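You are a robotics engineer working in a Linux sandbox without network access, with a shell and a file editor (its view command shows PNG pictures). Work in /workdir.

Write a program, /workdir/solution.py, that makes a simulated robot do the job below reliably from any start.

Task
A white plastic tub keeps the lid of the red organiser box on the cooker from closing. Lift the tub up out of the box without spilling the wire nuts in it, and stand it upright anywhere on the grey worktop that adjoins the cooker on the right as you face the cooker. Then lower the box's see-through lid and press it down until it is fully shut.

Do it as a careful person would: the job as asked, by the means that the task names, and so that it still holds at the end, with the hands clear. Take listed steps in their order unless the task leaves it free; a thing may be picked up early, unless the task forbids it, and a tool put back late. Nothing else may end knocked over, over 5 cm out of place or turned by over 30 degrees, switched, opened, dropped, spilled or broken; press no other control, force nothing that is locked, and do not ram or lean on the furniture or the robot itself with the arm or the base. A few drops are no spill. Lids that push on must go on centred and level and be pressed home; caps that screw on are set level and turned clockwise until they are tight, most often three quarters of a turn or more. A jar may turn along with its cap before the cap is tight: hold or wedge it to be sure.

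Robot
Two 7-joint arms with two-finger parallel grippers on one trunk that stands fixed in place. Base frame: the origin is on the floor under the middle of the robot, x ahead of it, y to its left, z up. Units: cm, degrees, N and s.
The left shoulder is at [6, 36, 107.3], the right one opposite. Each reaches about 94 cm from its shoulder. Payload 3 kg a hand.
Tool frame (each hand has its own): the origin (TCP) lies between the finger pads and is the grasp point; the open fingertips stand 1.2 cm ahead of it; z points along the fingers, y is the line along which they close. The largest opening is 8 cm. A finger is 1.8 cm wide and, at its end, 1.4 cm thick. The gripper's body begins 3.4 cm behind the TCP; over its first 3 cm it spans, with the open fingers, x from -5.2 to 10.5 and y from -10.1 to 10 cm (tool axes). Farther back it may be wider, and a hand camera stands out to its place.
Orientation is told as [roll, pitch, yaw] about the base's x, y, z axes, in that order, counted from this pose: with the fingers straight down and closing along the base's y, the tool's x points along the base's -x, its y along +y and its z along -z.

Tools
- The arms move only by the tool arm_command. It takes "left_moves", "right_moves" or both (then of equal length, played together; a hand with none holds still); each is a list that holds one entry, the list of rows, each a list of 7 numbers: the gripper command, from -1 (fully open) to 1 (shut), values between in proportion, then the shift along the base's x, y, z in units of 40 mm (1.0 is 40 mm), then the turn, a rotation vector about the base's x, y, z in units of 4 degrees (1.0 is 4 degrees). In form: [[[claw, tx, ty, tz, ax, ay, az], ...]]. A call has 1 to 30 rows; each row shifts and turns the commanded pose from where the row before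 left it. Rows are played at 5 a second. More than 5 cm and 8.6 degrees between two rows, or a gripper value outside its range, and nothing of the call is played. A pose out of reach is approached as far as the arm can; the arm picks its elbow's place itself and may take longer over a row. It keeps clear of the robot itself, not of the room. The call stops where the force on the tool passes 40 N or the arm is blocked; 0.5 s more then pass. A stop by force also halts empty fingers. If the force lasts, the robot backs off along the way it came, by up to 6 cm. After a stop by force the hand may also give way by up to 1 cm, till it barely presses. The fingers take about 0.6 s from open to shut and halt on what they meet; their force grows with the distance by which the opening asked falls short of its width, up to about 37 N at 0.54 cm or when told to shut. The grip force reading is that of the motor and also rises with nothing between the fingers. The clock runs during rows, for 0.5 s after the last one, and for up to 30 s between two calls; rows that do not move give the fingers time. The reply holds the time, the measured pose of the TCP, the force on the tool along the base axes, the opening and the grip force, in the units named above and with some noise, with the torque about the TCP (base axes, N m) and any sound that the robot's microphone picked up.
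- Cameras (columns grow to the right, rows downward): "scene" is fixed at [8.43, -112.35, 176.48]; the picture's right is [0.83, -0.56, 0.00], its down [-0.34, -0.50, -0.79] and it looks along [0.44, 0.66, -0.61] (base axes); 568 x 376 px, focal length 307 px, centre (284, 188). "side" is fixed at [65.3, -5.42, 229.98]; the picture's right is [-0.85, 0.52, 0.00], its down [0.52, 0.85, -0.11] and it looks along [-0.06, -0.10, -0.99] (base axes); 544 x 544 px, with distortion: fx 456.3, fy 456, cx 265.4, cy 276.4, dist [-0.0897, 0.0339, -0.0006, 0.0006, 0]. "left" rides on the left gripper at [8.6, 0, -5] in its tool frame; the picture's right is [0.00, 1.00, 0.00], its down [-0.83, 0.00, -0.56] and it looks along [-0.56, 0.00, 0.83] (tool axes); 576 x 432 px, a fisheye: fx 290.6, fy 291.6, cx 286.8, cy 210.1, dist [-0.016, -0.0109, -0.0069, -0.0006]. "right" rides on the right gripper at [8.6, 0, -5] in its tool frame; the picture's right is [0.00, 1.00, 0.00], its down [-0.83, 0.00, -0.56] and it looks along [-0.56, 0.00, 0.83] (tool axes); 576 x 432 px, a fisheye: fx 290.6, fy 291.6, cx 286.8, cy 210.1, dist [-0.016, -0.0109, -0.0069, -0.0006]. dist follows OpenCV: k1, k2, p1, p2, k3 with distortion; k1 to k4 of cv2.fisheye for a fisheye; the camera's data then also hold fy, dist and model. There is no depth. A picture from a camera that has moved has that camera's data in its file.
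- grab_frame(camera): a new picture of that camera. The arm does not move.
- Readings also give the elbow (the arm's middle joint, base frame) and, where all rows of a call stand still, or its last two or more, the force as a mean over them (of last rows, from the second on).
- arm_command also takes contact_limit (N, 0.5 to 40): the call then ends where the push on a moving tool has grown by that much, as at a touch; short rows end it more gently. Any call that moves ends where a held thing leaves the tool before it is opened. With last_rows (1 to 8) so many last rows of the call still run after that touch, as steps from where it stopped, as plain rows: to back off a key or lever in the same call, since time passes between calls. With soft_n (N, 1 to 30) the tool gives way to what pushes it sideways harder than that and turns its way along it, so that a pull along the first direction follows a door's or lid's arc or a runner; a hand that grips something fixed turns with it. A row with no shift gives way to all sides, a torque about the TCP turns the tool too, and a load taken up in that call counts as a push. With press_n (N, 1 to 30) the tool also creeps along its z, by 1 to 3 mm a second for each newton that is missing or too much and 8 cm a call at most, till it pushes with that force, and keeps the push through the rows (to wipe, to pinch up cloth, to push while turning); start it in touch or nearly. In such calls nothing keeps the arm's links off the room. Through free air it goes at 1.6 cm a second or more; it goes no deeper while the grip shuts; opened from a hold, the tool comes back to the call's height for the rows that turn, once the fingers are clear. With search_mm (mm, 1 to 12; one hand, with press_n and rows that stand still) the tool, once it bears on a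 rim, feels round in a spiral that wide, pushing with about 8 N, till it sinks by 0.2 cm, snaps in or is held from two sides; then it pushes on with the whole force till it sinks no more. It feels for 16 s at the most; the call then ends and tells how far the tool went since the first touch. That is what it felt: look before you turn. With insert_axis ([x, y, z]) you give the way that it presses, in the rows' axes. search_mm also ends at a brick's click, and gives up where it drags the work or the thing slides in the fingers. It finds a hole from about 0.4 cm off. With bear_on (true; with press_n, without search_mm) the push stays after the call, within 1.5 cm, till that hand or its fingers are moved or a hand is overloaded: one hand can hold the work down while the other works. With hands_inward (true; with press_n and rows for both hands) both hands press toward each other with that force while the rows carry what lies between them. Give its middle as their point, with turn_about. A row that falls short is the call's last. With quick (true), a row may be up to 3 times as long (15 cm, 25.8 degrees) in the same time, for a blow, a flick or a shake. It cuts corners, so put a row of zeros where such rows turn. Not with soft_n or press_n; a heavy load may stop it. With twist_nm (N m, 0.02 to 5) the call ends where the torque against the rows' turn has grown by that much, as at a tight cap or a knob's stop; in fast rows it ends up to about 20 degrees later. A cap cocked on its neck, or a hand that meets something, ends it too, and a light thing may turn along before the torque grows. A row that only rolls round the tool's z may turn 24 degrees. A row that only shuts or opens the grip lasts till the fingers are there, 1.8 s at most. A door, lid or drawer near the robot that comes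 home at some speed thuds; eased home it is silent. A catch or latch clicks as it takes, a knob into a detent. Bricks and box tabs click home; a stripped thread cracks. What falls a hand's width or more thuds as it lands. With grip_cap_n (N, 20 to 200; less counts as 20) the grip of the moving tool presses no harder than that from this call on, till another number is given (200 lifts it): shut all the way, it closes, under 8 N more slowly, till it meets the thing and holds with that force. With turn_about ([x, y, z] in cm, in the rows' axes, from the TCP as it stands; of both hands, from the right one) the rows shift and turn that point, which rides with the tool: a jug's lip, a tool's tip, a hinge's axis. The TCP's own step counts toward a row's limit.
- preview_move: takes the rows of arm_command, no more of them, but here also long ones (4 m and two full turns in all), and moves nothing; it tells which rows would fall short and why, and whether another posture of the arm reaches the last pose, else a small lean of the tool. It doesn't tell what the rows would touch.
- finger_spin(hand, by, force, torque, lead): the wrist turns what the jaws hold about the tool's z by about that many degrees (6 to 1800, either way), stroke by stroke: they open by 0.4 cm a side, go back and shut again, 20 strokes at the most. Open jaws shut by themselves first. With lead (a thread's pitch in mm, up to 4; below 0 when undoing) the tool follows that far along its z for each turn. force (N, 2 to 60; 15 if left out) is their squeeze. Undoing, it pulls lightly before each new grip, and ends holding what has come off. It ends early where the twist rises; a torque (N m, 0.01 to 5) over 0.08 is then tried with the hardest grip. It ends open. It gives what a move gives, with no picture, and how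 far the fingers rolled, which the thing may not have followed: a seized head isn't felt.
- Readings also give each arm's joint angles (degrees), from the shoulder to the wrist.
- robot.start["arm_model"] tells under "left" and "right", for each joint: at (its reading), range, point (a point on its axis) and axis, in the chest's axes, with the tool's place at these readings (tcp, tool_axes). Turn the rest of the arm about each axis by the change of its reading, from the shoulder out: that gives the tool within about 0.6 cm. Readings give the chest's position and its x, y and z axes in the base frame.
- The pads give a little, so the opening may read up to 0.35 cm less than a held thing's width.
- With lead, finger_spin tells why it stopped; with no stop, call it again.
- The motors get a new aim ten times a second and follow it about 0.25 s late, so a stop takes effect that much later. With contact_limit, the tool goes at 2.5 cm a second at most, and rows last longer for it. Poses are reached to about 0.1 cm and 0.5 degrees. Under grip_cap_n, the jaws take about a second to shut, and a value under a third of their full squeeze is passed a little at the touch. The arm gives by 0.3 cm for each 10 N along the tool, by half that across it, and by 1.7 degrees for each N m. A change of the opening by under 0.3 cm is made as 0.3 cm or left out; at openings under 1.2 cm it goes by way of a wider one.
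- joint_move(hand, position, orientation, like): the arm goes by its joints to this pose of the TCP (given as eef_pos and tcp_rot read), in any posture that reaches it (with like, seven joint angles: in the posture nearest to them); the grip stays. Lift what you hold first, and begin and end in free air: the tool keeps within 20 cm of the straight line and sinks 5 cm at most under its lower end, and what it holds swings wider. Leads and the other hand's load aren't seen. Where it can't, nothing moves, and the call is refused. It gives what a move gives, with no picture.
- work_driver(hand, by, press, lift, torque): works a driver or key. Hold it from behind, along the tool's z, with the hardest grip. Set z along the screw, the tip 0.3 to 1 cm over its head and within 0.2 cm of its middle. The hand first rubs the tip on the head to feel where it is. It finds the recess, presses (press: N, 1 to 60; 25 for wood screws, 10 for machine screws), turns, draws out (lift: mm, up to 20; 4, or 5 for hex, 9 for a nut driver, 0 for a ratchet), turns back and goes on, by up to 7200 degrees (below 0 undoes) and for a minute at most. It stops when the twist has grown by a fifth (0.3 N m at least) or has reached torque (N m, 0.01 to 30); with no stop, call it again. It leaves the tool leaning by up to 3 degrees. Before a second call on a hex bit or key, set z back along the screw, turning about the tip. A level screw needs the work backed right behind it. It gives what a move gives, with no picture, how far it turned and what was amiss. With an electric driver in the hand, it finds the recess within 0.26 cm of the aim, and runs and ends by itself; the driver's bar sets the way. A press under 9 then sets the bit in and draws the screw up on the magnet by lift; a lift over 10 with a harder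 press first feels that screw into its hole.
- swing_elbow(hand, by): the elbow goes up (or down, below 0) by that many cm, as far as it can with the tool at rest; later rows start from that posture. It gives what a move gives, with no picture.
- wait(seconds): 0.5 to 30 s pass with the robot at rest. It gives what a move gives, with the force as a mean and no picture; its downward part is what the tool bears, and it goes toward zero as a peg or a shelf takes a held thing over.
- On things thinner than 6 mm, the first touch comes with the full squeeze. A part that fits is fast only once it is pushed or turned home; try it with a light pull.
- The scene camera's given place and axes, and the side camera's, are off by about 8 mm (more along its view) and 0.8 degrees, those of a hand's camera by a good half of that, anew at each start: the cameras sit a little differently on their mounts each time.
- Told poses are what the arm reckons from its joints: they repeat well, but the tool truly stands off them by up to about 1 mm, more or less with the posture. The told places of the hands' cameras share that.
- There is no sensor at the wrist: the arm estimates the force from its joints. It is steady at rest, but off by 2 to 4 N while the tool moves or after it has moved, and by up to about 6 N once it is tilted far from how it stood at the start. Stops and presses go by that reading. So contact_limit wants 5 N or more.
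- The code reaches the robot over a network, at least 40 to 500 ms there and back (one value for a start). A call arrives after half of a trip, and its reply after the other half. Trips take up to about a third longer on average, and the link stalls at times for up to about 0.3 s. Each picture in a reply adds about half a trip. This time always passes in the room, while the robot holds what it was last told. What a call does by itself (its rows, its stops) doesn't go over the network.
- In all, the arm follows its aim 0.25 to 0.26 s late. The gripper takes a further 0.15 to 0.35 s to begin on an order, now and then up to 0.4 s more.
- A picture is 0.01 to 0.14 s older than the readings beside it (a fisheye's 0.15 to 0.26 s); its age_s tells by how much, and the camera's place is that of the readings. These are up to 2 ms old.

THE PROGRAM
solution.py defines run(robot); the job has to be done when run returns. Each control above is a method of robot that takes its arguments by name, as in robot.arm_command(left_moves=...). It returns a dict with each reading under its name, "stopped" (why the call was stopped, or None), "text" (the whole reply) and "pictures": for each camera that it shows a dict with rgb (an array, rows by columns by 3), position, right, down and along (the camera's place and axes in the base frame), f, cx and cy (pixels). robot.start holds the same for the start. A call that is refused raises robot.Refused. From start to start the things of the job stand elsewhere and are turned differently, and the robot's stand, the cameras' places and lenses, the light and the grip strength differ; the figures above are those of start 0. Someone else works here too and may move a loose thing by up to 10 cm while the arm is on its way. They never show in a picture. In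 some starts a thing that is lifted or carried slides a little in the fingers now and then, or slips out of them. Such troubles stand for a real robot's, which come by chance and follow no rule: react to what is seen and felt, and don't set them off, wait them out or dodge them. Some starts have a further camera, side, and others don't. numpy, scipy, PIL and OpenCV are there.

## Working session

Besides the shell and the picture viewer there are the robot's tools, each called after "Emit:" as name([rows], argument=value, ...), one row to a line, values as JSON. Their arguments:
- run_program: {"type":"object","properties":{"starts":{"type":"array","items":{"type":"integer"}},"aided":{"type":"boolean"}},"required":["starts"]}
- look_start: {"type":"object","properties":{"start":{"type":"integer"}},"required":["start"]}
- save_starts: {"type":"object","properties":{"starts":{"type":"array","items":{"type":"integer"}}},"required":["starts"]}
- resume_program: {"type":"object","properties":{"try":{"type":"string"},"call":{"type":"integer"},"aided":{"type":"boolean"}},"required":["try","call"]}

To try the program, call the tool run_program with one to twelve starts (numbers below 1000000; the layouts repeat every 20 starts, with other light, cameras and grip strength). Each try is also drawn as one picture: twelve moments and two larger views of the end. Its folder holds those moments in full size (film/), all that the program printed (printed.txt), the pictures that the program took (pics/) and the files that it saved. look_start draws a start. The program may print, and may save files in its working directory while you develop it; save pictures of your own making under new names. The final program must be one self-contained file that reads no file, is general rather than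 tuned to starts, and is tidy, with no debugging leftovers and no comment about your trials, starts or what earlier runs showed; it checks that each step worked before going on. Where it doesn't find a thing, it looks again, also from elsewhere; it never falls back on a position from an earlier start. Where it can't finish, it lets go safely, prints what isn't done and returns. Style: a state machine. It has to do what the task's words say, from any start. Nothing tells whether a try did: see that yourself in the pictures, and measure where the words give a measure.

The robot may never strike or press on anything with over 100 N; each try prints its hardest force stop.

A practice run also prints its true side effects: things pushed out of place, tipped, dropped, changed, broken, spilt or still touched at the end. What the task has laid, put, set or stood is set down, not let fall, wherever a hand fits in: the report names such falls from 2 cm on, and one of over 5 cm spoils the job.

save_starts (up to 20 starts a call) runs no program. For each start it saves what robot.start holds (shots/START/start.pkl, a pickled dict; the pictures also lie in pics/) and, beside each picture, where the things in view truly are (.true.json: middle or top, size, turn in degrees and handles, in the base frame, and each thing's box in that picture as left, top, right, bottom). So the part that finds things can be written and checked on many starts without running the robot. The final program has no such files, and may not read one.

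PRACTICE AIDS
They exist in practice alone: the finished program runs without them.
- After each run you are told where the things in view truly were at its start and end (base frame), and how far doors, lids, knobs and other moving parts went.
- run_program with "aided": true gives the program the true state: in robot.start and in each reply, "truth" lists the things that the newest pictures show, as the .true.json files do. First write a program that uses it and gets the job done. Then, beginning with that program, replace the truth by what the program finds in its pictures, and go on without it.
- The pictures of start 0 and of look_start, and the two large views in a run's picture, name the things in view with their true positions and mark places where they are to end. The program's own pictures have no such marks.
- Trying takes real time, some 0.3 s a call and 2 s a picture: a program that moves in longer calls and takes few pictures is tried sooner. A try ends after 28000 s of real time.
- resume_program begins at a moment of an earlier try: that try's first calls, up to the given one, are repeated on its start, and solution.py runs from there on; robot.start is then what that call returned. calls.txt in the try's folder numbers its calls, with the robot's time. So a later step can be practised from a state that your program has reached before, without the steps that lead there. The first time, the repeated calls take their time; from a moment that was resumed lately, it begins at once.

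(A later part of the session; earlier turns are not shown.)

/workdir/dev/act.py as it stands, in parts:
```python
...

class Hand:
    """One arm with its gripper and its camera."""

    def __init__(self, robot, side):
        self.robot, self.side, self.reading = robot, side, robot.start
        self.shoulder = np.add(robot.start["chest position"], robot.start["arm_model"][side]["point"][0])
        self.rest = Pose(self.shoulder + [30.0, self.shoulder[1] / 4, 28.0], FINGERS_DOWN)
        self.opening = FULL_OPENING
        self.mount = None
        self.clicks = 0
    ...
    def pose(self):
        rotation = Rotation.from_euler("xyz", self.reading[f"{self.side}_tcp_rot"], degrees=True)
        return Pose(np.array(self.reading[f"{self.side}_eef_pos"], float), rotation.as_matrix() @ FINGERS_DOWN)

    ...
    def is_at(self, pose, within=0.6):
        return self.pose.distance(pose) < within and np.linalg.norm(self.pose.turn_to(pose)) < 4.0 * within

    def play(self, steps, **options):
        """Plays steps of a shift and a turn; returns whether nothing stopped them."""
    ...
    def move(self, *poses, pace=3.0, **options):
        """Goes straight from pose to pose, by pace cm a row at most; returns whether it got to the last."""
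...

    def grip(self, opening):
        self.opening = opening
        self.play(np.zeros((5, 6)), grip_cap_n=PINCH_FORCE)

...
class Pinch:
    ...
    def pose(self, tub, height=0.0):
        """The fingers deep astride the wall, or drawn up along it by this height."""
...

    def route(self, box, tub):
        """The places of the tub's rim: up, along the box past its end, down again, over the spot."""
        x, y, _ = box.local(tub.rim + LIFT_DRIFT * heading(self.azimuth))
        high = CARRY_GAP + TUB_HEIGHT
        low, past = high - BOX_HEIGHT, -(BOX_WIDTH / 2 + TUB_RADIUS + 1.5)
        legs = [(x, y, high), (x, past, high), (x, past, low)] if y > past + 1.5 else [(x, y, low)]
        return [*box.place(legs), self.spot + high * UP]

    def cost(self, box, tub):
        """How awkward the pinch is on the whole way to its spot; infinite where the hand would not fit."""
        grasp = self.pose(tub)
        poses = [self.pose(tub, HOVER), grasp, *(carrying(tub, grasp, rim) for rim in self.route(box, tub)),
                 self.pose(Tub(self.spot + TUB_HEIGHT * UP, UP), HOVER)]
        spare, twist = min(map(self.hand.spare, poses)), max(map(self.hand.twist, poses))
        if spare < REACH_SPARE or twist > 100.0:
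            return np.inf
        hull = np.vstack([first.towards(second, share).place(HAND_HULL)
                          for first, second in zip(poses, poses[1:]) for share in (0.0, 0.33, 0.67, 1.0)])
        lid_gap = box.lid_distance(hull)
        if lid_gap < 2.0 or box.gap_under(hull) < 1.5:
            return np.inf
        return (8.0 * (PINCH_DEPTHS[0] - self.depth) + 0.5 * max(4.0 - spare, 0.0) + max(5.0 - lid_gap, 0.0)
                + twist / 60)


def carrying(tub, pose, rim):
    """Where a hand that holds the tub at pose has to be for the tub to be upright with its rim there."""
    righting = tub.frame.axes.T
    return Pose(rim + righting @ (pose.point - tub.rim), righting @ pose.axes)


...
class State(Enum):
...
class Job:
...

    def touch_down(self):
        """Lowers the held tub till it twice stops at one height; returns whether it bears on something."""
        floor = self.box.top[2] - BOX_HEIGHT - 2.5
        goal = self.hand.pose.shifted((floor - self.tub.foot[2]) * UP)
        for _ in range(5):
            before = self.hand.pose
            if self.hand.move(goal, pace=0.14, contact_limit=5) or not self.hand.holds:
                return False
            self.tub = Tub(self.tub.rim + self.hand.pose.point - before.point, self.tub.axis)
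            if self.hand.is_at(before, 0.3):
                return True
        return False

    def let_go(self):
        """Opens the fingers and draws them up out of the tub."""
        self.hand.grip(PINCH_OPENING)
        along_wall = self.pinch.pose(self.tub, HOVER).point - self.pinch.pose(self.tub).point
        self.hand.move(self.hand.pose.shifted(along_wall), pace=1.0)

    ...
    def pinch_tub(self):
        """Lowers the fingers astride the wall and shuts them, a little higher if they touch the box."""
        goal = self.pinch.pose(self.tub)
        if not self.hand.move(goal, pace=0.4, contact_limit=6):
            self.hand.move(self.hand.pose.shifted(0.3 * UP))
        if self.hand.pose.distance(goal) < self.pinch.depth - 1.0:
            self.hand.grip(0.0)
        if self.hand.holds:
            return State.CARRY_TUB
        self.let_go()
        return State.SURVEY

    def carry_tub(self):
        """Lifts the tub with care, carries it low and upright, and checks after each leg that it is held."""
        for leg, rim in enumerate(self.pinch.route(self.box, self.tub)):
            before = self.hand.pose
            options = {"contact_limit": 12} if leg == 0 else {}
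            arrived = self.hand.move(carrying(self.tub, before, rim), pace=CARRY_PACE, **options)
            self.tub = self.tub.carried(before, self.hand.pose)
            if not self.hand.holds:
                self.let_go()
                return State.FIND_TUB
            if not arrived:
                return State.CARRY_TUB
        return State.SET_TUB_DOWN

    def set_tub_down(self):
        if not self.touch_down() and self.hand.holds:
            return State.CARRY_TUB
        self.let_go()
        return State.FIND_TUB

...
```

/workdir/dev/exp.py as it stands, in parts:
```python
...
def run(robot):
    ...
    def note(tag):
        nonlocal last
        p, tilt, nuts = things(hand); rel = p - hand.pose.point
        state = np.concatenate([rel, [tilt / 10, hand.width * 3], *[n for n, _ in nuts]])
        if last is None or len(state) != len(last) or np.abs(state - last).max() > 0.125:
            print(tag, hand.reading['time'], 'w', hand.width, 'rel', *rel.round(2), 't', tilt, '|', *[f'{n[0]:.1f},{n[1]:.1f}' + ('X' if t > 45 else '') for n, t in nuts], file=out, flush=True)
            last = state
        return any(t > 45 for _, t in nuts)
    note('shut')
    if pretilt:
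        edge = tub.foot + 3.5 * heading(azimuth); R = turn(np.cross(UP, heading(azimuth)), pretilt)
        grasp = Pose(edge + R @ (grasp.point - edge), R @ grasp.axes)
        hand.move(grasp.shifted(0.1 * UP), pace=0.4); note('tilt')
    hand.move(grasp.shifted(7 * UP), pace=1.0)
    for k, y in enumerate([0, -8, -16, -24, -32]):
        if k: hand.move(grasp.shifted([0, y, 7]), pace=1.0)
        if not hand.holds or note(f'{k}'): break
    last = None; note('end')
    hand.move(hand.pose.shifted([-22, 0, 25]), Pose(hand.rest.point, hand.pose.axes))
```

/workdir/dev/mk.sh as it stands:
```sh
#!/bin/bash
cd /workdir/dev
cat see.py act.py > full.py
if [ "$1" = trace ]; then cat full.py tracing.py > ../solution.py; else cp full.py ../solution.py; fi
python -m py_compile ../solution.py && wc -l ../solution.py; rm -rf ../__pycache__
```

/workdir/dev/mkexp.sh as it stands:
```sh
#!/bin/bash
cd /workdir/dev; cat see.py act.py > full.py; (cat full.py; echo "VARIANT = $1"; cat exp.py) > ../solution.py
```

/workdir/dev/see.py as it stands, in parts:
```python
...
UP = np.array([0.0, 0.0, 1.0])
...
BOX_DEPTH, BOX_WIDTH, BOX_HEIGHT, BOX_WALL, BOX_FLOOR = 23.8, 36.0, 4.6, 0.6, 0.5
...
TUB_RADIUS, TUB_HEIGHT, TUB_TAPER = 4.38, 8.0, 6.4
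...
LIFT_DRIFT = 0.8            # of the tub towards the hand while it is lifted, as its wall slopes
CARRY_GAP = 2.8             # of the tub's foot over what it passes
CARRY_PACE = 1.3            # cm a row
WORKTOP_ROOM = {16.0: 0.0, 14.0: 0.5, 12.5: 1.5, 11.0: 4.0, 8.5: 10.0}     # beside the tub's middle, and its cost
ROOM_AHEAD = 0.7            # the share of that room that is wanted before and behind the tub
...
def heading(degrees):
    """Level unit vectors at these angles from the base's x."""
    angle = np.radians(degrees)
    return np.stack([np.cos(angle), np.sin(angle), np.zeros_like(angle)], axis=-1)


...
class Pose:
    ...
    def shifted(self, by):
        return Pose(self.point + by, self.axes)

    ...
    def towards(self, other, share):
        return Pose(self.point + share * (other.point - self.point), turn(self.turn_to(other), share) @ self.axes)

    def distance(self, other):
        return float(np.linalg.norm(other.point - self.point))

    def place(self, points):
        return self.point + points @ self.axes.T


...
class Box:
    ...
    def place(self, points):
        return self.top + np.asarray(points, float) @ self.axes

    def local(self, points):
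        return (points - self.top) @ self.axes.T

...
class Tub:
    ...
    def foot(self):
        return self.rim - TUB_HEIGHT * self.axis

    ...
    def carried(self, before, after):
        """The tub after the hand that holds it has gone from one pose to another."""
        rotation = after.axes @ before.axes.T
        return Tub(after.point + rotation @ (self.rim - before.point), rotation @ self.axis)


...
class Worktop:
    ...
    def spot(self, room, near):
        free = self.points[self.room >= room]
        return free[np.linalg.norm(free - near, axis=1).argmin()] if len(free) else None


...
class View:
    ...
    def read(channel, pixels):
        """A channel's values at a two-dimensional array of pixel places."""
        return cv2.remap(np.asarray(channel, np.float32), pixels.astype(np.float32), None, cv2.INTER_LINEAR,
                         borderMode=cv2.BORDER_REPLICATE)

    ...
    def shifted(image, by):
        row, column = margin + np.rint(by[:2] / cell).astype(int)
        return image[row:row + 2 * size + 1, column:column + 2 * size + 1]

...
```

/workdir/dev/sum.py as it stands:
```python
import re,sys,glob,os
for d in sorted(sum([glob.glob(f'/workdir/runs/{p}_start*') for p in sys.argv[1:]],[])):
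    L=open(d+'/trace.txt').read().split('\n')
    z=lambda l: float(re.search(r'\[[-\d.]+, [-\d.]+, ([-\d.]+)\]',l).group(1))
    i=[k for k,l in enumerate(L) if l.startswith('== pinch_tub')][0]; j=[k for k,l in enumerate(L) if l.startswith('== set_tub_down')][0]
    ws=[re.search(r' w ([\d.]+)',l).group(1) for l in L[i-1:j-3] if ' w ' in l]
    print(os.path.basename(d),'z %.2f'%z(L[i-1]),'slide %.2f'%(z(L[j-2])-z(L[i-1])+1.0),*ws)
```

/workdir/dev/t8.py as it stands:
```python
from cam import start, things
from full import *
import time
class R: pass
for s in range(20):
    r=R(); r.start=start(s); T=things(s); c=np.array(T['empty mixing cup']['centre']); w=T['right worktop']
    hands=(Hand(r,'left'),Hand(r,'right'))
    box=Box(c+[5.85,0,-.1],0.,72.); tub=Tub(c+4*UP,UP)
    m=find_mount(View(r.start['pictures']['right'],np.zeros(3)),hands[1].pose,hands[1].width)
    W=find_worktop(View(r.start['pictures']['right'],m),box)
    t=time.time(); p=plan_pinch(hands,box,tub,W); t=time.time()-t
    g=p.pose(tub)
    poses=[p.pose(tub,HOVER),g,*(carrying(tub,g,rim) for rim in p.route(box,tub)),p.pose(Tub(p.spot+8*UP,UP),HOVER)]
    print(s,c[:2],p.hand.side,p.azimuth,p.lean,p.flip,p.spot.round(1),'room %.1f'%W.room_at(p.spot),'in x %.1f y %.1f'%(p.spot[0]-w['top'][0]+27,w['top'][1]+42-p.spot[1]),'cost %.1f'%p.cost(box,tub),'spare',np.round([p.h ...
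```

```bash
cd /workdir/dev; cp act.py act_v2.py; cp see.py see_v2.py; python - <<'E'
def part(t,a,b): return t[t.index(a):t.index(b)]
a=open('act.py').read()
a=a.replace('''    def grip(self, opening):
''','''    def feel(self, goal, pace):
        """Goes gently towards a pose; returns whether it touched something, by stopping twice at one place."""
        stop = None
        for _ in range(5):
            if self.move(goal, pace=pace, contact_limit=TOUCH_FORCE) or not self.reading["stopped"]:
                return False
            if stop is not None and self.is_at(stop, 0.3):
                break
            stop = self.pose
        return True

    def grip(self, opening):
''')
a=a.replace('''class Hand:
''','''def eased(poses, pace):
    """A pose for each row along straight legs, gathering speed up to pace cm a row and losing it again."""
    marks = np.cumsum([0.0, *(first.distance(second) for first, second in zip(poses, poses[1:]))])
    times = np.linspace(0.0, 1.0, max(int(1.5 * marks[-1] / pace), 4) + 2)[1:]
    places = np.interp(marks[-1] * times ** 2 * (3.0 - 2.0 * times), marks, np.arange(len(poses)))
    legs = np.minimum(places.astype(int), len(poses) - 2)
    return [poses[leg].towards(poses[leg + 1], place - leg) for leg, place in zip(legs, places)]


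class Hand:
''',1)
a=a.replace(part(a,'    def route(self','    def cost(self'),'''    def route(self, box, tub):
        """The places of the tub's rim: up, along the box past its end, down again, just over the spot."""
        x, y, _ = box.local(tub.rim + LIFT_DRIFT * heading(self.azimuth))
        high = CARRY_GAP + TUB_HEIGHT
        low, past = high - BOX_HEIGHT, -(BOX_WIDTH / 2 + TUB_RADIUS + 1.5)
        legs = [(x, y, high), (x, past, high), (x, past - 6.0, low)] if y > past + 1.5 else [(x, y, low)]
        return [*box.place(legs), self.spot + (LANDING_GAP + TUB_HEIGHT) * UP]

''')
a=a.replace(part(a,'    def touch_down(self','    def let_go'),'''    def touch_down(self):
        """Lowers the held tub till it bears on something; returns whether it does."""
        before, floor = self.hand.pose, self.box.top[2] - BOX_HEIGHT - 2.5
        touched = self.hand.feel(before.shifted((floor - self.tub.foot[2]) * UP), pace=0.2)
        self.tub = self.tub.carried(before, self.hand.pose)
        return touched

''')
a=a.replace('''        if not self.hand.move(goal, pace=0.4, contact_limit=6):
''','''        if self.hand.feel(goal, pace=0.4):
''')
a=a.replace(part(a,'    def carry_tub(self','    def set_tub_down'),'''    def carry_tub(self):
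        """Lifts the tub clear of the box, then carries it low and upright in one smooth move."""
        before = self.hand.pose
        route = [carrying(self.tub, before, rim) for rim in self.pinch.route(self.box, self.tub)]
        arrived = self.hand.move(*eased([before, route[0]], LIFT_PACE), *eased(route, CARRY_PACE), pace=CARRY_PACE)
        self.tub = self.tub.carried(before, self.hand.pose)
        if not self.hand.holds:
            self.let_go()
            return State.FIND_TUB
        return State.SET_TUB_DOWN if arrived else State.CARRY_TUB

''')
open('act.py','w').write(a)
s=open('see.py').read()
s=s.replace('''CARRY_GAP = 2.8             # of the tub's foot over what it passes
CARRY_PACE = 1.3            # cm a row
''','''CARRY_GAP, LANDING_GAP = 2.8, 1.0   # of the tub's foot over what it passes, and over its spot
LIFT_PACE, CARRY_PACE = 2.2, 4.6    # cm a row
TOUCH_FORCE = 6
''')
open('see.py','w').write(s)
E
./mk.sh trace; python t8.py | awk '{print $1,$4,$5,$6,$7,$8,$9,$10,$11,$12,$13}' | sed -n '2,4p;10,14p'
```

```text
942 ../solution.py
1 left 133.0 0 1 [ 70.4 -12. 92.5] room 16.0
2 right 227.0 0 -1 [ 70.4 -26.5 92.5] room 16.0
3 ] left 133.0 0 1 [ 72.8 -13.5 92.5] room
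9 left 133.0 0 1 [ 73.8 -10. 92.5] room 14.0
10 right 227.0 0 -1 [ 75.4 -22. 92.5] room 16.0
11 right 227.0 0 -1 [ 71.4 -22. 92.5] room 16.0
12 ] right 133.0 0 1 [ 70.4 -32. 92.5] room
13 left 133.0 0 1 [ 72.8 -13.5 92.5] room 12.5
```

Emit:
run_program(starts=[102,107,109,43,201,300,301,304,306,307,313,315])

```text
start 102: the program ran to its end; ended at 108 s after 38 calls; force stops 0; side effects: none; picture: runs/026_start102/film.png
truly, at the start (base frame, cm): empty mixing cup middle [63.0, 15.0, 97.2], turned 0.0 degrees; right worktop top [88.0, -60.0, 92.2], turned 0.0 degrees; screw organiser lid middle [77.2, 15.0, 110.0], turned to 72.0 degrees (shut 0.0, open 100.0)
truly, at the end (base frame, cm): empty mixing cup middle [70.3, -27.5, 96.2], turned 4.0 degrees; right worktop top [88.0, -60.0, 92.2], turned 0.0 degrees; screw organiser lid middle [68.7, 15.0, 98.2], turned to -0.0 degrees (shut 0.0, open 100.0)
truly, parts that move: screw organiser lid turns from 0 (shut) to 100 (open) degrees: 72 at the start, -0 to 72 on the way, -0 at the end; range front right knob turns from 180 (shut) to 0 (open) degrees: 180 at the start, 180 to 180 on the way, 180 at the end; near base cabinet drawer slides from 0 (shut) to 360 (open) mm: 0 at the start, 0 to 0 on the way, 0 at the end; range oven dial turns from 0 (shut) to 260 (open) degrees: 0 at the start, 0 to 0 on the way, 0 at the end
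Done: the tub stands on the worktop and the lid is shut.

start 107: the program ran to its end; ended at 102 s after 38 calls; force stops 0; side effects: none; picture: runs/026_start107/film.png
truly, at the start (base frame, cm): empty mixing cup middle [64.7, 20.0, 97.2], turned 0.0 degrees; right worktop top [93.0, -55.0, 92.2], turned 0.0 degrees; screw organiser lid middle [78.9, 20.0, 110.0], turned to 71.9 degrees (shut 0.0, open 100.0)
truly, at the end (base frame, cm): empty mixing cup middle [75.1, -22.0, 96.2], turned 2.0 degrees; right worktop top [93.0, -55.0, 92.2], turned 0.0 degrees; screw organiser lid middle [70.4, 20.0, 98.2], turned to -0.0 degrees (shut 0.0, open 100.0)
truly, parts that move: screw organiser lid turns from 0 (shut) to 100 (open) degrees: 71.9 at the start, -0 to 71.9 on the way, -0 at the end; range front right knob turns from 180 (shut) to 0 (open) degrees: 180 at the start, 180 to 180 on the way, 180 at the end; near base cabinet drawer slides from 0 (shut) to 360 (open) mm: 0 at the start, 0 to 0 on the way, 0 at the end; range oven dial turns from 0 (shut) to 260 (open) degrees: 0 at the start, 0 to 0 on the way, 0 at the end; range back right knob turns from 180 (shut) to 0 (open) degrees: 180 at the start, 180 to 180 on the way, 180 at the end
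Done: the tub stands on the worktop and the lid is shut.

start 109: the program ran to its end; ended at 100 s after 36 calls; force stops 0; side effects: none; picture: runs/026_start109/film.png
truly, at the start (base frame, cm): empty mixing cup middle [68.0, 30.0, 97.2], turned 0.0 degrees; right worktop top [93.0, -45.0, 92.2], turned 0.0 degrees; screw organiser lid middle [82.2, 30.0, 110.0], turned to 72.0 degrees (shut 0.0, open 100.0)
truly, at the end (base frame, cm): empty mixing cup middle [73.3, -9.3, 96.2], turned -3.0 degrees; right worktop top [93.0, -45.0, 92.2], turned 0.0 degrees; screw organiser lid middle [73.7, 30.0, 98.2], turned to -0.0 degrees (shut 0.0, open 100.0)
truly, parts that move: screw organiser lid turns from 0 (shut) to 100 (open) degrees: 72 at the start, -0 to 72 on the way, -0 at the end; range front right knob turns from 180 (shut) to 0 (open) degrees: 180 at the start, 180 to 180 on the way, 180 at the end; range oven dial turns from 0 (shut) to 260 (open) degrees: 0 at the start, 0 to 0 on the way, 0 at the end; near base cabinet drawer slides from 0 (shut) to 360 (open) mm: 0 at the start, 0 to 0 on the way, 0 at the end
Done: the tub stands on the worktop and the lid is shut.

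start 43: the program ran to its end; ended at 102 s after 36 calls; force stops 0; side effects: none; picture: runs/026_start43/film.png
truly, at the start (base frame, cm): empty mixing cup middle [65.4, 25.0, 97.2], turned 0.0 degrees; right worktop top [93.0, -50.0, 92.2], turned 0.0 degrees; screw organiser lid middle [79.6, 25.0, 110.0], turned to 71.9 degrees (shut 0.0, open 100.0)
truly, at the end (base frame, cm): empty mixing cup middle [72.9, -14.0, 96.2], turned -9.0 degrees; right worktop top [93.0, -50.0, 92.2], turned 0.0 degrees; screw organiser lid middle [71.1, 25.0, 98.2], turned to -0.0 degrees (shut 0.0, open 100.0)
truly, parts that move: screw organiser lid turns from 0 (shut) to 100 (open) degrees: 71.9 at the start, -0 to 71.9 on the way, -0 at the end; range front right knob turns from 180 (shut) to 0 (open) degrees: 180 at the start, 180 to 180 on the way, 180 at the end; range oven dial turns from 0 (shut) to 260 (open) degrees: 0 at the start, 0 to 0 on the way, 0 at the end; near base cabinet drawer slides from 0 (shut) to 360 (open) mm: 0 at the start, 0 to 0 on the way, 0 at the end
Done: the tub stands on the worktop and the lid is shut.

start 201: the program ran to its end; ended at 93 s after 36 calls; force stops 0; side effects: none; picture: runs/026_start201/film.png
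truly, at the start (base frame, cm): empty mixing cup middle [63.0, 30.0, 97.2], turned 0.0 degrees; right worktop top [88.0, -45.0, 92.2], turned 0.0 degrees; screw organiser lid middle [77.2, 30.0, 110.0], turned to 72.0 degrees (shut 0.0, open 100.0)
truly, at the end (base frame, cm): empty mixing cup middle [70.7, -12.3, 96.2], turned -4.0 degrees; right worktop top [88.0, -45.0, 92.2], turned 0.0 degrees; screw organiser lid middle [68.7, 30.0, 98.2], turned to -0.0 degrees (shut 0.0, open 100.0)
truly, parts that move: screw organiser lid turns from 0 (shut) to 100 (open) degrees: 72 at the start, -0 to 72 on the way, -0 at the end; range front right knob turns from 180 (shut) to 0 (open) degrees: 180 at the start, 180 to 180 on the way, 180 at the end; near base cabinet drawer slides from 0 (shut) to 360 (open) mm: 0 at the start, 0 to 0 on the way, 0 at the end; range oven dial turns from 0 (shut) to 260 (open) degrees: 0 at the start, 0 to 0 on the way, 0 at the end
Done: the tub stands on the worktop and the lid is shut.

start 300: the program ran to its end; ended at 101 s after 38 calls; force stops 0; side effects: wire nut tipped; wire nut tipped; wire nut tipped; wire nut was pushed out of place; wire nut was pushed out of place; wire nut was pushed out of place; picture: runs/026_start300/film.png
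truly, at the start (base frame, cm): empty mixing cup middle [63.0, 20.0, 97.2], turned 0.0 degrees; right worktop top [88.0, -55.0, 92.2], turned 0.0 degrees; screw organiser lid middle [77.2, 20.0, 110.0], turned to 72.0 degrees (shut 0.0, open 100.0)
truly, at the end (base frame, cm): empty mixing cup middle [70.5, -21.7, 96.2], turned 2.0 degrees; right worktop top [88.0, -55.0, 92.2], turned 0.0 degrees; screw organiser lid middle [68.7, 20.0, 98.2], turned to -0.0 degrees (shut 0.0, open 100.0)
truly, parts that move: screw organiser lid turns from 0 (shut) to 100 (open) degrees: 72 at the start, -0 to 72 on the way, -0 at the end; range front right knob turns from 180 (shut) to 0 (open) degrees: 180 at the start, 180 to 180 on the way, 180 at the end; near base cabinet drawer slides from 0 (shut) to 360 (open) mm: 0 at the start, 0 to 0 on the way, 0 at the end; range oven dial turns from 0 (shut) to 260 (open) degrees: 0 at the start, 0 to 0 on the way, 0 at the end
Done: the tub stands on the worktop and the lid is shut.

start 301: the program ran to its end; ended at 91 s after 36 calls; force stops 0; side effects: wire nut tipped; wire nut tipped; wire nut tipped; wire nut tipped; wire nut was pushed out of place; wire nut was pushed out of place; picture: runs/026_start301/film.png
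truly, at the start (base frame, cm): empty mixing cup middle [63.0, 30.0, 97.2], turned 0.0 degrees; right worktop top [88.0, -45.0, 92.2], turned 0.0 degrees; screw organiser lid middle [77.2, 30.0, 110.0], turned to 72.0 degrees (shut 0.0, open 100.0)
truly, at the end (base frame, cm): empty mixing cup middle [70.4, -12.1, 96.2], turned -3.0 degrees; right worktop top [88.0, -45.0, 92.2], turned 0.0 degrees; screw organiser lid middle [68.7, 30.0, 98.2], turned to -0.0 degrees (shut 0.0, open 100.0)
truly, parts that move: screw organiser lid turns from 0 (shut) to 100 (open) degrees: 72 at the start, -0 to 72 on the way, -0 at the end; range front right knob turns from 180 (shut) to 0 (open) degrees: 180 at the start, 180 to 180 on the way, 180 at the end; near base cabinet drawer slides from 0 (shut) to 360 (open) mm: 0 at the start, 0 to 0 on the way, 0 at the end; range oven dial turns from 0 (shut) to 260 (open) degrees: 0 at the start, 0 to 0 on the way, 0 at the end
Done: the tub stands on the worktop and the lid is shut.

start 304: the program ran to its end; ended at 107 s after 38 calls; force stops 0; side effects: none; picture: runs/026_start304/film.png
truly, at the start (base frame, cm): empty mixing cup middle [59.0, 20.0, 97.2], turned 0.0 degrees; right worktop top [88.0, -55.0, 92.2], turned 0.0 degrees; screw organiser lid middle [73.2, 20.0, 110.0], turned to 71.9 degrees (shut 0.0, open 100.0)
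truly, at the end (base frame, cm): empty mixing cup middle [70.0, -22.7, 96.2], turned 8.0 degrees; right worktop top [88.0, -55.0, 92.2], turned 0.0 degrees; screw organiser lid middle [64.7, 20.0, 98.2], turned to -0.0 degrees (shut 0.0, open 100.0)
truly, parts that move: screw organiser lid turns from 0 (shut) to 100 (open) degrees: 71.9 at the start, -0 to 71.9 on the way, -0 at the end; range front right knob turns from 180 (shut) to 0 (open) degrees: 180 at the start, 180 to 180 on the way, 180 at the end; near base cabinet drawer slides from 0 (shut) to 360 (open) mm: 0 at the start, 0 to 0 on the way, 0 at the end; range oven dial turns from 0 (shut) to 260 (open) degrees: 0 at the start, 0 to 0 on the way, 0 at the end
Done: the tub stands on the worktop and the lid is shut.

start 306: the program ran to its end; ended at 92 s after 36 calls; force stops 0; side effects: none; picture: runs/026_start306/film.png
truly, at the start (base frame, cm): empty mixing cup middle [64.3, 25.0, 97.2], turned 0.0 degrees; right worktop top [93.0, -50.0, 92.2], turned 0.0 degrees; screw organiser lid middle [78.5, 25.0, 110.0], turned to 71.9 degrees (shut 0.0, open 100.0)
truly, at the end (base frame, cm): empty mixing cup middle [72.3, -13.7, 96.2], turned -5.0 degrees; right worktop top [93.0, -50.0, 92.2], turned 0.0 degrees; screw organiser lid middle [70.0, 25.0, 98.2], turned to -0.0 degrees (shut 0.0, open 100.0)
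truly, parts that move: screw organiser lid turns from 0 (shut) to 100 (open) degrees: 71.9 at the start, -0 to 71.9 on the way, -0 at the end; range front right knob turns from 180 (shut) to 0 (open) degrees: 180 at the start, 180 to 180 on the way, 180 at the end; range oven dial turns from 0 (shut) to 260 (open) degrees: 0 at the start, 0 to 0 on the way, 0 at the end; near base cabinet drawer slides from 0 (shut) to 360 (open) mm: 0 at the start, 0 to 0 on the way, 0 at the end
Done: the tub stands on the worktop and the lid is shut.

start 307: the program ran to its end; ended at 101 s after 38 calls; force stops 0; side effects: wire nut tipped; wire nut tipped; wire nut tipped; wire nut was pushed out of place; wire nut was pushed out of place; wire nut was pushed out of place; picture: runs/026_start307/film.png
truly, at the start (base frame, cm): empty mixing cup middle [64.7, 20.0, 97.2], turned 0.0 degrees; right worktop top [93.0, -55.0, 92.2], turned 0.0 degrees; screw organiser lid middle [78.9, 20.0, 110.0], turned to 71.9 degrees (shut 0.0, open 100.0); wire nut middle [62.3, 29.6, 94.4], turned -89.0 degrees; wire nut middle [63.5, 18.8, 94.8], turned 0.0 degrees; wire nut middle [65.9, 21.2, 94.8], turned 0.0 degrees; wire nut middle [62.4, 34.1, 94.4], turned -90.0 degrees; wire nut middle [65.9, 18.8, 94.8], turned 0.0 degrees; wire nut middle [67.2, 29.5, 94.4], turned -85.0 degrees; wire nut middle [66.8, 34.2, 94.4], turned -89.0 degrees
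truly, at the end (base frame, cm): empty mixing cup middle [74.6, -22.3, 96.2], turned 3.0 degrees; right worktop top [93.0, -55.0, 92.2], turned 0.0 degrees; screw organiser lid middle [70.5, 20.0, 98.2], turned to -0.0 degrees (shut 0.0, open 100.0)
truly, parts that move: screw organiser lid turns from 0 (shut) to 100 (open) degrees: 71.9 at the start, -0 to 71.9 on the way, -0 at the end; range front right knob turns from 180 (shut) to 0 (open) degrees: 180 at the start, 180 to 180 on the way, 180 at the end; near base cabinet drawer slides from 0 (shut) to 360 (open) mm: 0 at the start, 0 to 0 on the way, 0 at the end; range oven dial turns from 0 (shut) to 260 (open) degrees: 0 at the start, 0 to 0 on the way, 0 at the end
Done: the tub stands on the worktop and the lid is shut.

start 313: the program ran to its end; ended at 95 s after 36 calls; force stops 0; side effects: none; picture: runs/026_start313/film.png
truly, at the start (base frame, cm): empty mixing cup middle [68.0, 25.0, 97.2], turned 0.0 degrees; right worktop top [93.0, -50.0, 92.2], turned 0.0 degrees; screw organiser lid middle [82.2, 25.0, 110.0], turned to 72.0 degrees (shut 0.0, open 100.0)
truly, at the end (base frame, cm): empty mixing cup middle [73.0, -13.2, 96.2], turned -5.0 degrees; right worktop top [93.0, -50.0, 92.2], turned 0.0 degrees; screw organiser lid middle [73.7, 25.0, 98.2], turned to -0.0 degrees (shut 0.0, open 100.0)
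truly, parts that move: screw organiser lid turns from 0 (shut) to 100 (open) degrees: 72 at the start, -0 to 72 on the way, -0 at the end; range front right knob turns from 180 (shut) to 0 (open) degrees: 180 at the start, 180 to 180 on the way, 180 at the end; range oven dial turns from 0 (shut) to 260 (open) degrees: 0 at the start, 0 to 0 on the way, 0 at the end
Done: the tub stands on the worktop and the lid is shut.

start 315: the program ran to its end; ended at 101 s after 38 calls; force stops 0; side effects: none; picture: runs/026_start315/film.png
truly, at the start (base frame, cm): empty mixing cup middle [63.0, 20.0, 97.2], turned 0.0 degrees; right worktop top [88.0, -55.0, 92.2], turned 0.0 degrees; screw organiser lid middle [77.2, 20.0, 110.0], turned to 72.0 degrees (shut 0.0, open 100.0)
truly, at the end (base frame, cm): empty mixing cup middle [70.1, -22.5, 96.2], turned 4.0 degrees; right worktop top [88.0, -55.0, 92.2], turned 0.0 degrees; screw organiser lid middle [68.7, 20.0, 98.2], turned to -0.0 degrees (shut 0.0, open 100.0)
truly, parts that move: screw organiser lid turns from 0 (shut) to 100 (open) degrees: 72 at the start, -0 to 72 on the way, -0 at the end; range front right knob turns from 180 (shut) to 0 (open) degrees: 180 at the start, 180 to 180 on the way, 180 at the end; near base cabinet drawer slides from 0 (shut) to 360 (open) mm: 0 at the start, 0 to 0 on the way, 0 at the end; range oven dial turns from 0 (shut) to 260 (open) degrees: 0 at the start, 0 to 0 on the way, 0 at the end
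Done: the tub stands on the worktop and the lid is shut.
```

```bash
cd /workdir; python dev/sum.py 026; sed -n '/== pinch_tub/,/== set_tub_down/p' runs/026_start301/trace.txt | cut -c1-150 | sed -E 's/np.float64//; s/stopped in row ([0-9]+).*/STOP \1/'
```

```text
026_start102 z 98.44 slide 0.03 0.43 0.38 0.38
026_start107 z 98.62 slide 0.00 0.41 0.41 0.41
026_start109 z 98.57 slide 0.01 0.4 0.4 0.4
026_start201 z 98.59 slide 0.08 0.43 0.39 0.39
026_start300 z 98.43 slide 0.17 0.42 0.4 0.4
026_start301 z 98.53 slide 0.19 0.4 0.4 0.4
026_start304 z 98.41 slide 0.05 0.4 0.27 0.27
026_start306 z 98.64 slide 0.05 0.38 0.34 0.34
026_start307 z 98.44 slide 0.14 0.42 0.42 0.42
026_start313 z 98.65 slide -0.02 0.38 0.38 0.38
026_start315 z 98.45 slide 0.14 0.42 0.38 0.38
026_start43 z 98.41 slide 0.07 0.45 0.38 0.32
== pinch_tub -> CARRY_TUB t=30.3 left w=0.4 box ([68.71, 30.28, 96.91], (0.2), 70.5) tub ([62.86, 30.04, 101.15], 1.5)
   35.4 l 22  [67.64, -9.15, 98.3] [-6.0, 0.0, 43.0] F [-0.5, -0.8, -0.5] w 0.4  
== carry_tub -> SET_TUB_DOWN t=35.4 left w=0.4 box ([68.71, 30.28, 96.91], (0.2), 70.5) tub ([70.51, -12.2, 100.96], 0.1)
   37.2 l 17 6 [67.64, -9.1, 97.72] [-6.0, 0.0, 43.0] F [-0.9, -2.2, 0.5] w 0.4  ['STOP 6
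   38.6 l 14 6 [67.65, -9.1, 97.71] [-6.0, 0.0, 43.0] F [0.0, -1.1, 1.6] w 0.4  ['STOP 4
   40.6 l 5  [67.65, -9.1, 97.72] [-6.0, 0.0, 43.0] F [-0.1, -1.2, 0.9] w 1.78  
   43.1 l 9  [67.13, -8.49, 105.13] [-6.0, 0.0, 43.0] F [-1.8, -0.8, -1.7] w 1.78  
== set_tub_down -> FIND_TUB t=43.1 left w=1.78 box ([68.71, 30.28, 96.91], (0.2), 70.5) tub ([70.52, -12.15, 100.37], 0.1)
```

```bash
cd /workdir/dev; cp exp.py exp_a.py; python - <<'E'
s=open('exp.py').read()
i=s.index("    note('shut')")
s=s[:i]+'''    note('shut')
    print('shut', hand.width, hand.reading[side + '_grip_force'], file=out)
    for o in (0.35, 0.42, 0.47, 0.52, 0.57, 0.65):
        hand.grip(1.3); hand.grip(o); hand.play(np.zeros((3, 6)))
        print('via wide', o, hand.width, hand.reading[side + '_grip_force'], file=out); note('n')
    for o in (0.35, 0.42, 0.47, 0.52, 0.57):
        hand.grip(1.3); hand.grip(0.0); hand.grip(o); hand.play(np.zeros((3, 6)))
        print('from shut', o, hand.width, hand.reading[side + '_grip_force'], file=out, flush=True)
    hand.grip(1.8); hand.move(hand.pose.shifted([0, 0, 10]), hand.pose.shifted([-20, 0, 25]), hand.rest)
'''
open('exp.py','w').write(s)
E
./mkexp.sh "(47, 2.7, 1.8, 20, 0)"
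```

```text
(no output)
```

Emit:
run_program(starts=[300], aided=true)

```text
start 300: the program ran to its end; ended at 96 s after 47 calls; force stops 0; side effects: none; picture: runs/027_start300/film.png
truly, at the start (base frame, cm): empty mixing cup middle [63.0, 20.0, 97.2], turned 0.0 degrees; right worktop top [88.0, -55.0, 92.2], turned 0.0 degrees; screw organiser lid middle [77.2, 20.0, 110.0], turned to 72.0 degrees (shut 0.0, open 100.0)
truly, at the end (base frame, cm): empty mixing cup middle [62.9, 20.0, 97.2], turned 1.0 degrees; right worktop top [88.0, -55.0, 92.2], turned 0.0 degrees; screw organiser lid middle [77.2, 20.0, 110.0], turned to 71.8 degrees (shut 0.0, open 100.0)
truly, parts that move: screw organiser lid turns from 0 (shut) to 100 (open) degrees: 72 at the start, 71.8 to 72 on the way, 71.8 at the end; range front right knob turns from 180 (shut) to 0 (open) degrees: 180 at the start, 180 to 180 on the way, 180 at the end
```

```bash
cd /workdir/runs; cat 027_*/exp.txt
```

```text
(47, 2.7, 1.8, 20, 0) right off 0.14
shut 16.6 w 0.42 rel 2.7 3.05 -1.21 t 0 | -1.2,-1.2 1.2,-1.2 -1.2,1.2 1.2,1.2
shut 0.42 21.3
via wide 0.35 0.4 39.1
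via wide 0.42 0.59 0.0
n 27.3 w 0.59 rel 2.62 3.0 -1.19 t 0 | -1.1,-1.2 1.3,-1.2 -1.1,1.2 1.2,1.2
via wide 0.47 0.55 0.1
via wide 0.52 0.55 0.0
via wide 0.57 0.7 0.0
n 43.4 w 0.7 rel 2.62 3.0 -1.19 t 0 | -1.1,-1.2 1.3,-1.2 -1.1,1.2 1.2,1.2
via wide 0.65 0.79 0.1
n 48.4 w 0.79 rel 2.62 3.0 -1.19 t 0 | -1.1,-1.2 1.3,-1.2 -1.1,1.2 1.2,1.2
from shut 0.35 0.42 20.4
from shut 0.42 0.4 38.9
from shut 0.47 0.42 17.4
from shut 0.52 0.52 0.0
from shut 0.57 0.75 0.0
```

```bash
cd /workdir/dev; ./mk.sh; ls ../runs | tail -3; sed -n 1,50p see.py | sed -n '16,50p'
```

```text
879 ../solution.py
026_start315
026_start43
027_start300

UP = np.array([0.0, 0.0, 1.0])

# The things.
BOX_DEPTH, BOX_WIDTH, BOX_HEIGHT, BOX_WALL, BOX_FLOOR = 23.8, 36.0, 4.6, 0.6, 0.5
DIVIDER_ASIDE, DIVIDER_DROP = 6.0, 0.2
CORNERS = (47.0, 133.0, 227.0, 313.0)   # of a compartment, as seen from its middle
HINGE_BACK, HINGE_RISE = 12.25, 0.9
LID_LENGTH, LID_SKIN, TAB_LENGTH, TAB_WIDTH = 24.4, 0.4, 2.1, 8.0
TUB_RADIUS, TUB_HEIGHT, TUB_TAPER = 4.38, 8.0, 6.4

# The arm, and the gripper in its tool frame.
ARM_LENGTH, WRIST_BACK, WRIST_ASIDE = 71.9, 20.7, 8.8
ROW_UNIT, ROWS_PER_CALL = 4.0, 30
FULL_OPENING, FINGERTIP = 8.0, 1.2
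PAD_CORNER = (0.75, 0.95, 1.1)
FINGERS_DOWN = np.diag([-1.0, 1.0, -1.0])
HAND_HULL = np.array([*product(np.linspace(-5.2, 10.5, 6), np.linspace(-10.1, 10.1, 7), (-3.4, -6.4)),
                      *product((-6.0, 0.0, 6.0), (-6.0, 0.0, 6.0), np.arange(-26.0, -8.0, 4.0))])

# The handling.
PINCH_DEPTHS = {0: 2.7, 8: 2.5, 16: 2.1, 24: 1.6}   # of the TCP under the rim, by the fingers' lean
PINCH_OPENING = 1.8
PINCH_FORCE = 20
HOVER = 7.5                 # of the hand over the pinch, where it takes its last look
LIFT_DRIFT = 0.8            # of the tub towards the hand while it is lifted, as its wall slopes
CARRY_GAP, LANDING_GAP = 2.8, 1.0   # of the tub's foot over what it passes, and over its spot
LIFT_PACE, CARRY_PACE = 2.2, 4.6    # cm a row
TOUCH_FORCE = 6
WORKTOP_ROOM = {16.0: 0.0, 14.0: 0.5, 12.5: 1.5, 11.0: 4.0, 8.5: 10.0}     # beside the tub's middle, and its cost
ROOM_AHEAD = 0.7            # the share of that room that is wanted before and behind the tub
REACH_SPARE = 1.0           # of the wrist, short of a stretched arm
LID_LOW = 16.0              # the angle under which the lid is pressed
LID_SHUT, LID_LATCHED = 1.2, 3.2    # the angles under which it looks shut, without and with a click
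PRESS_RADIUS = 23.0         # of the fingertips from the hinge
```

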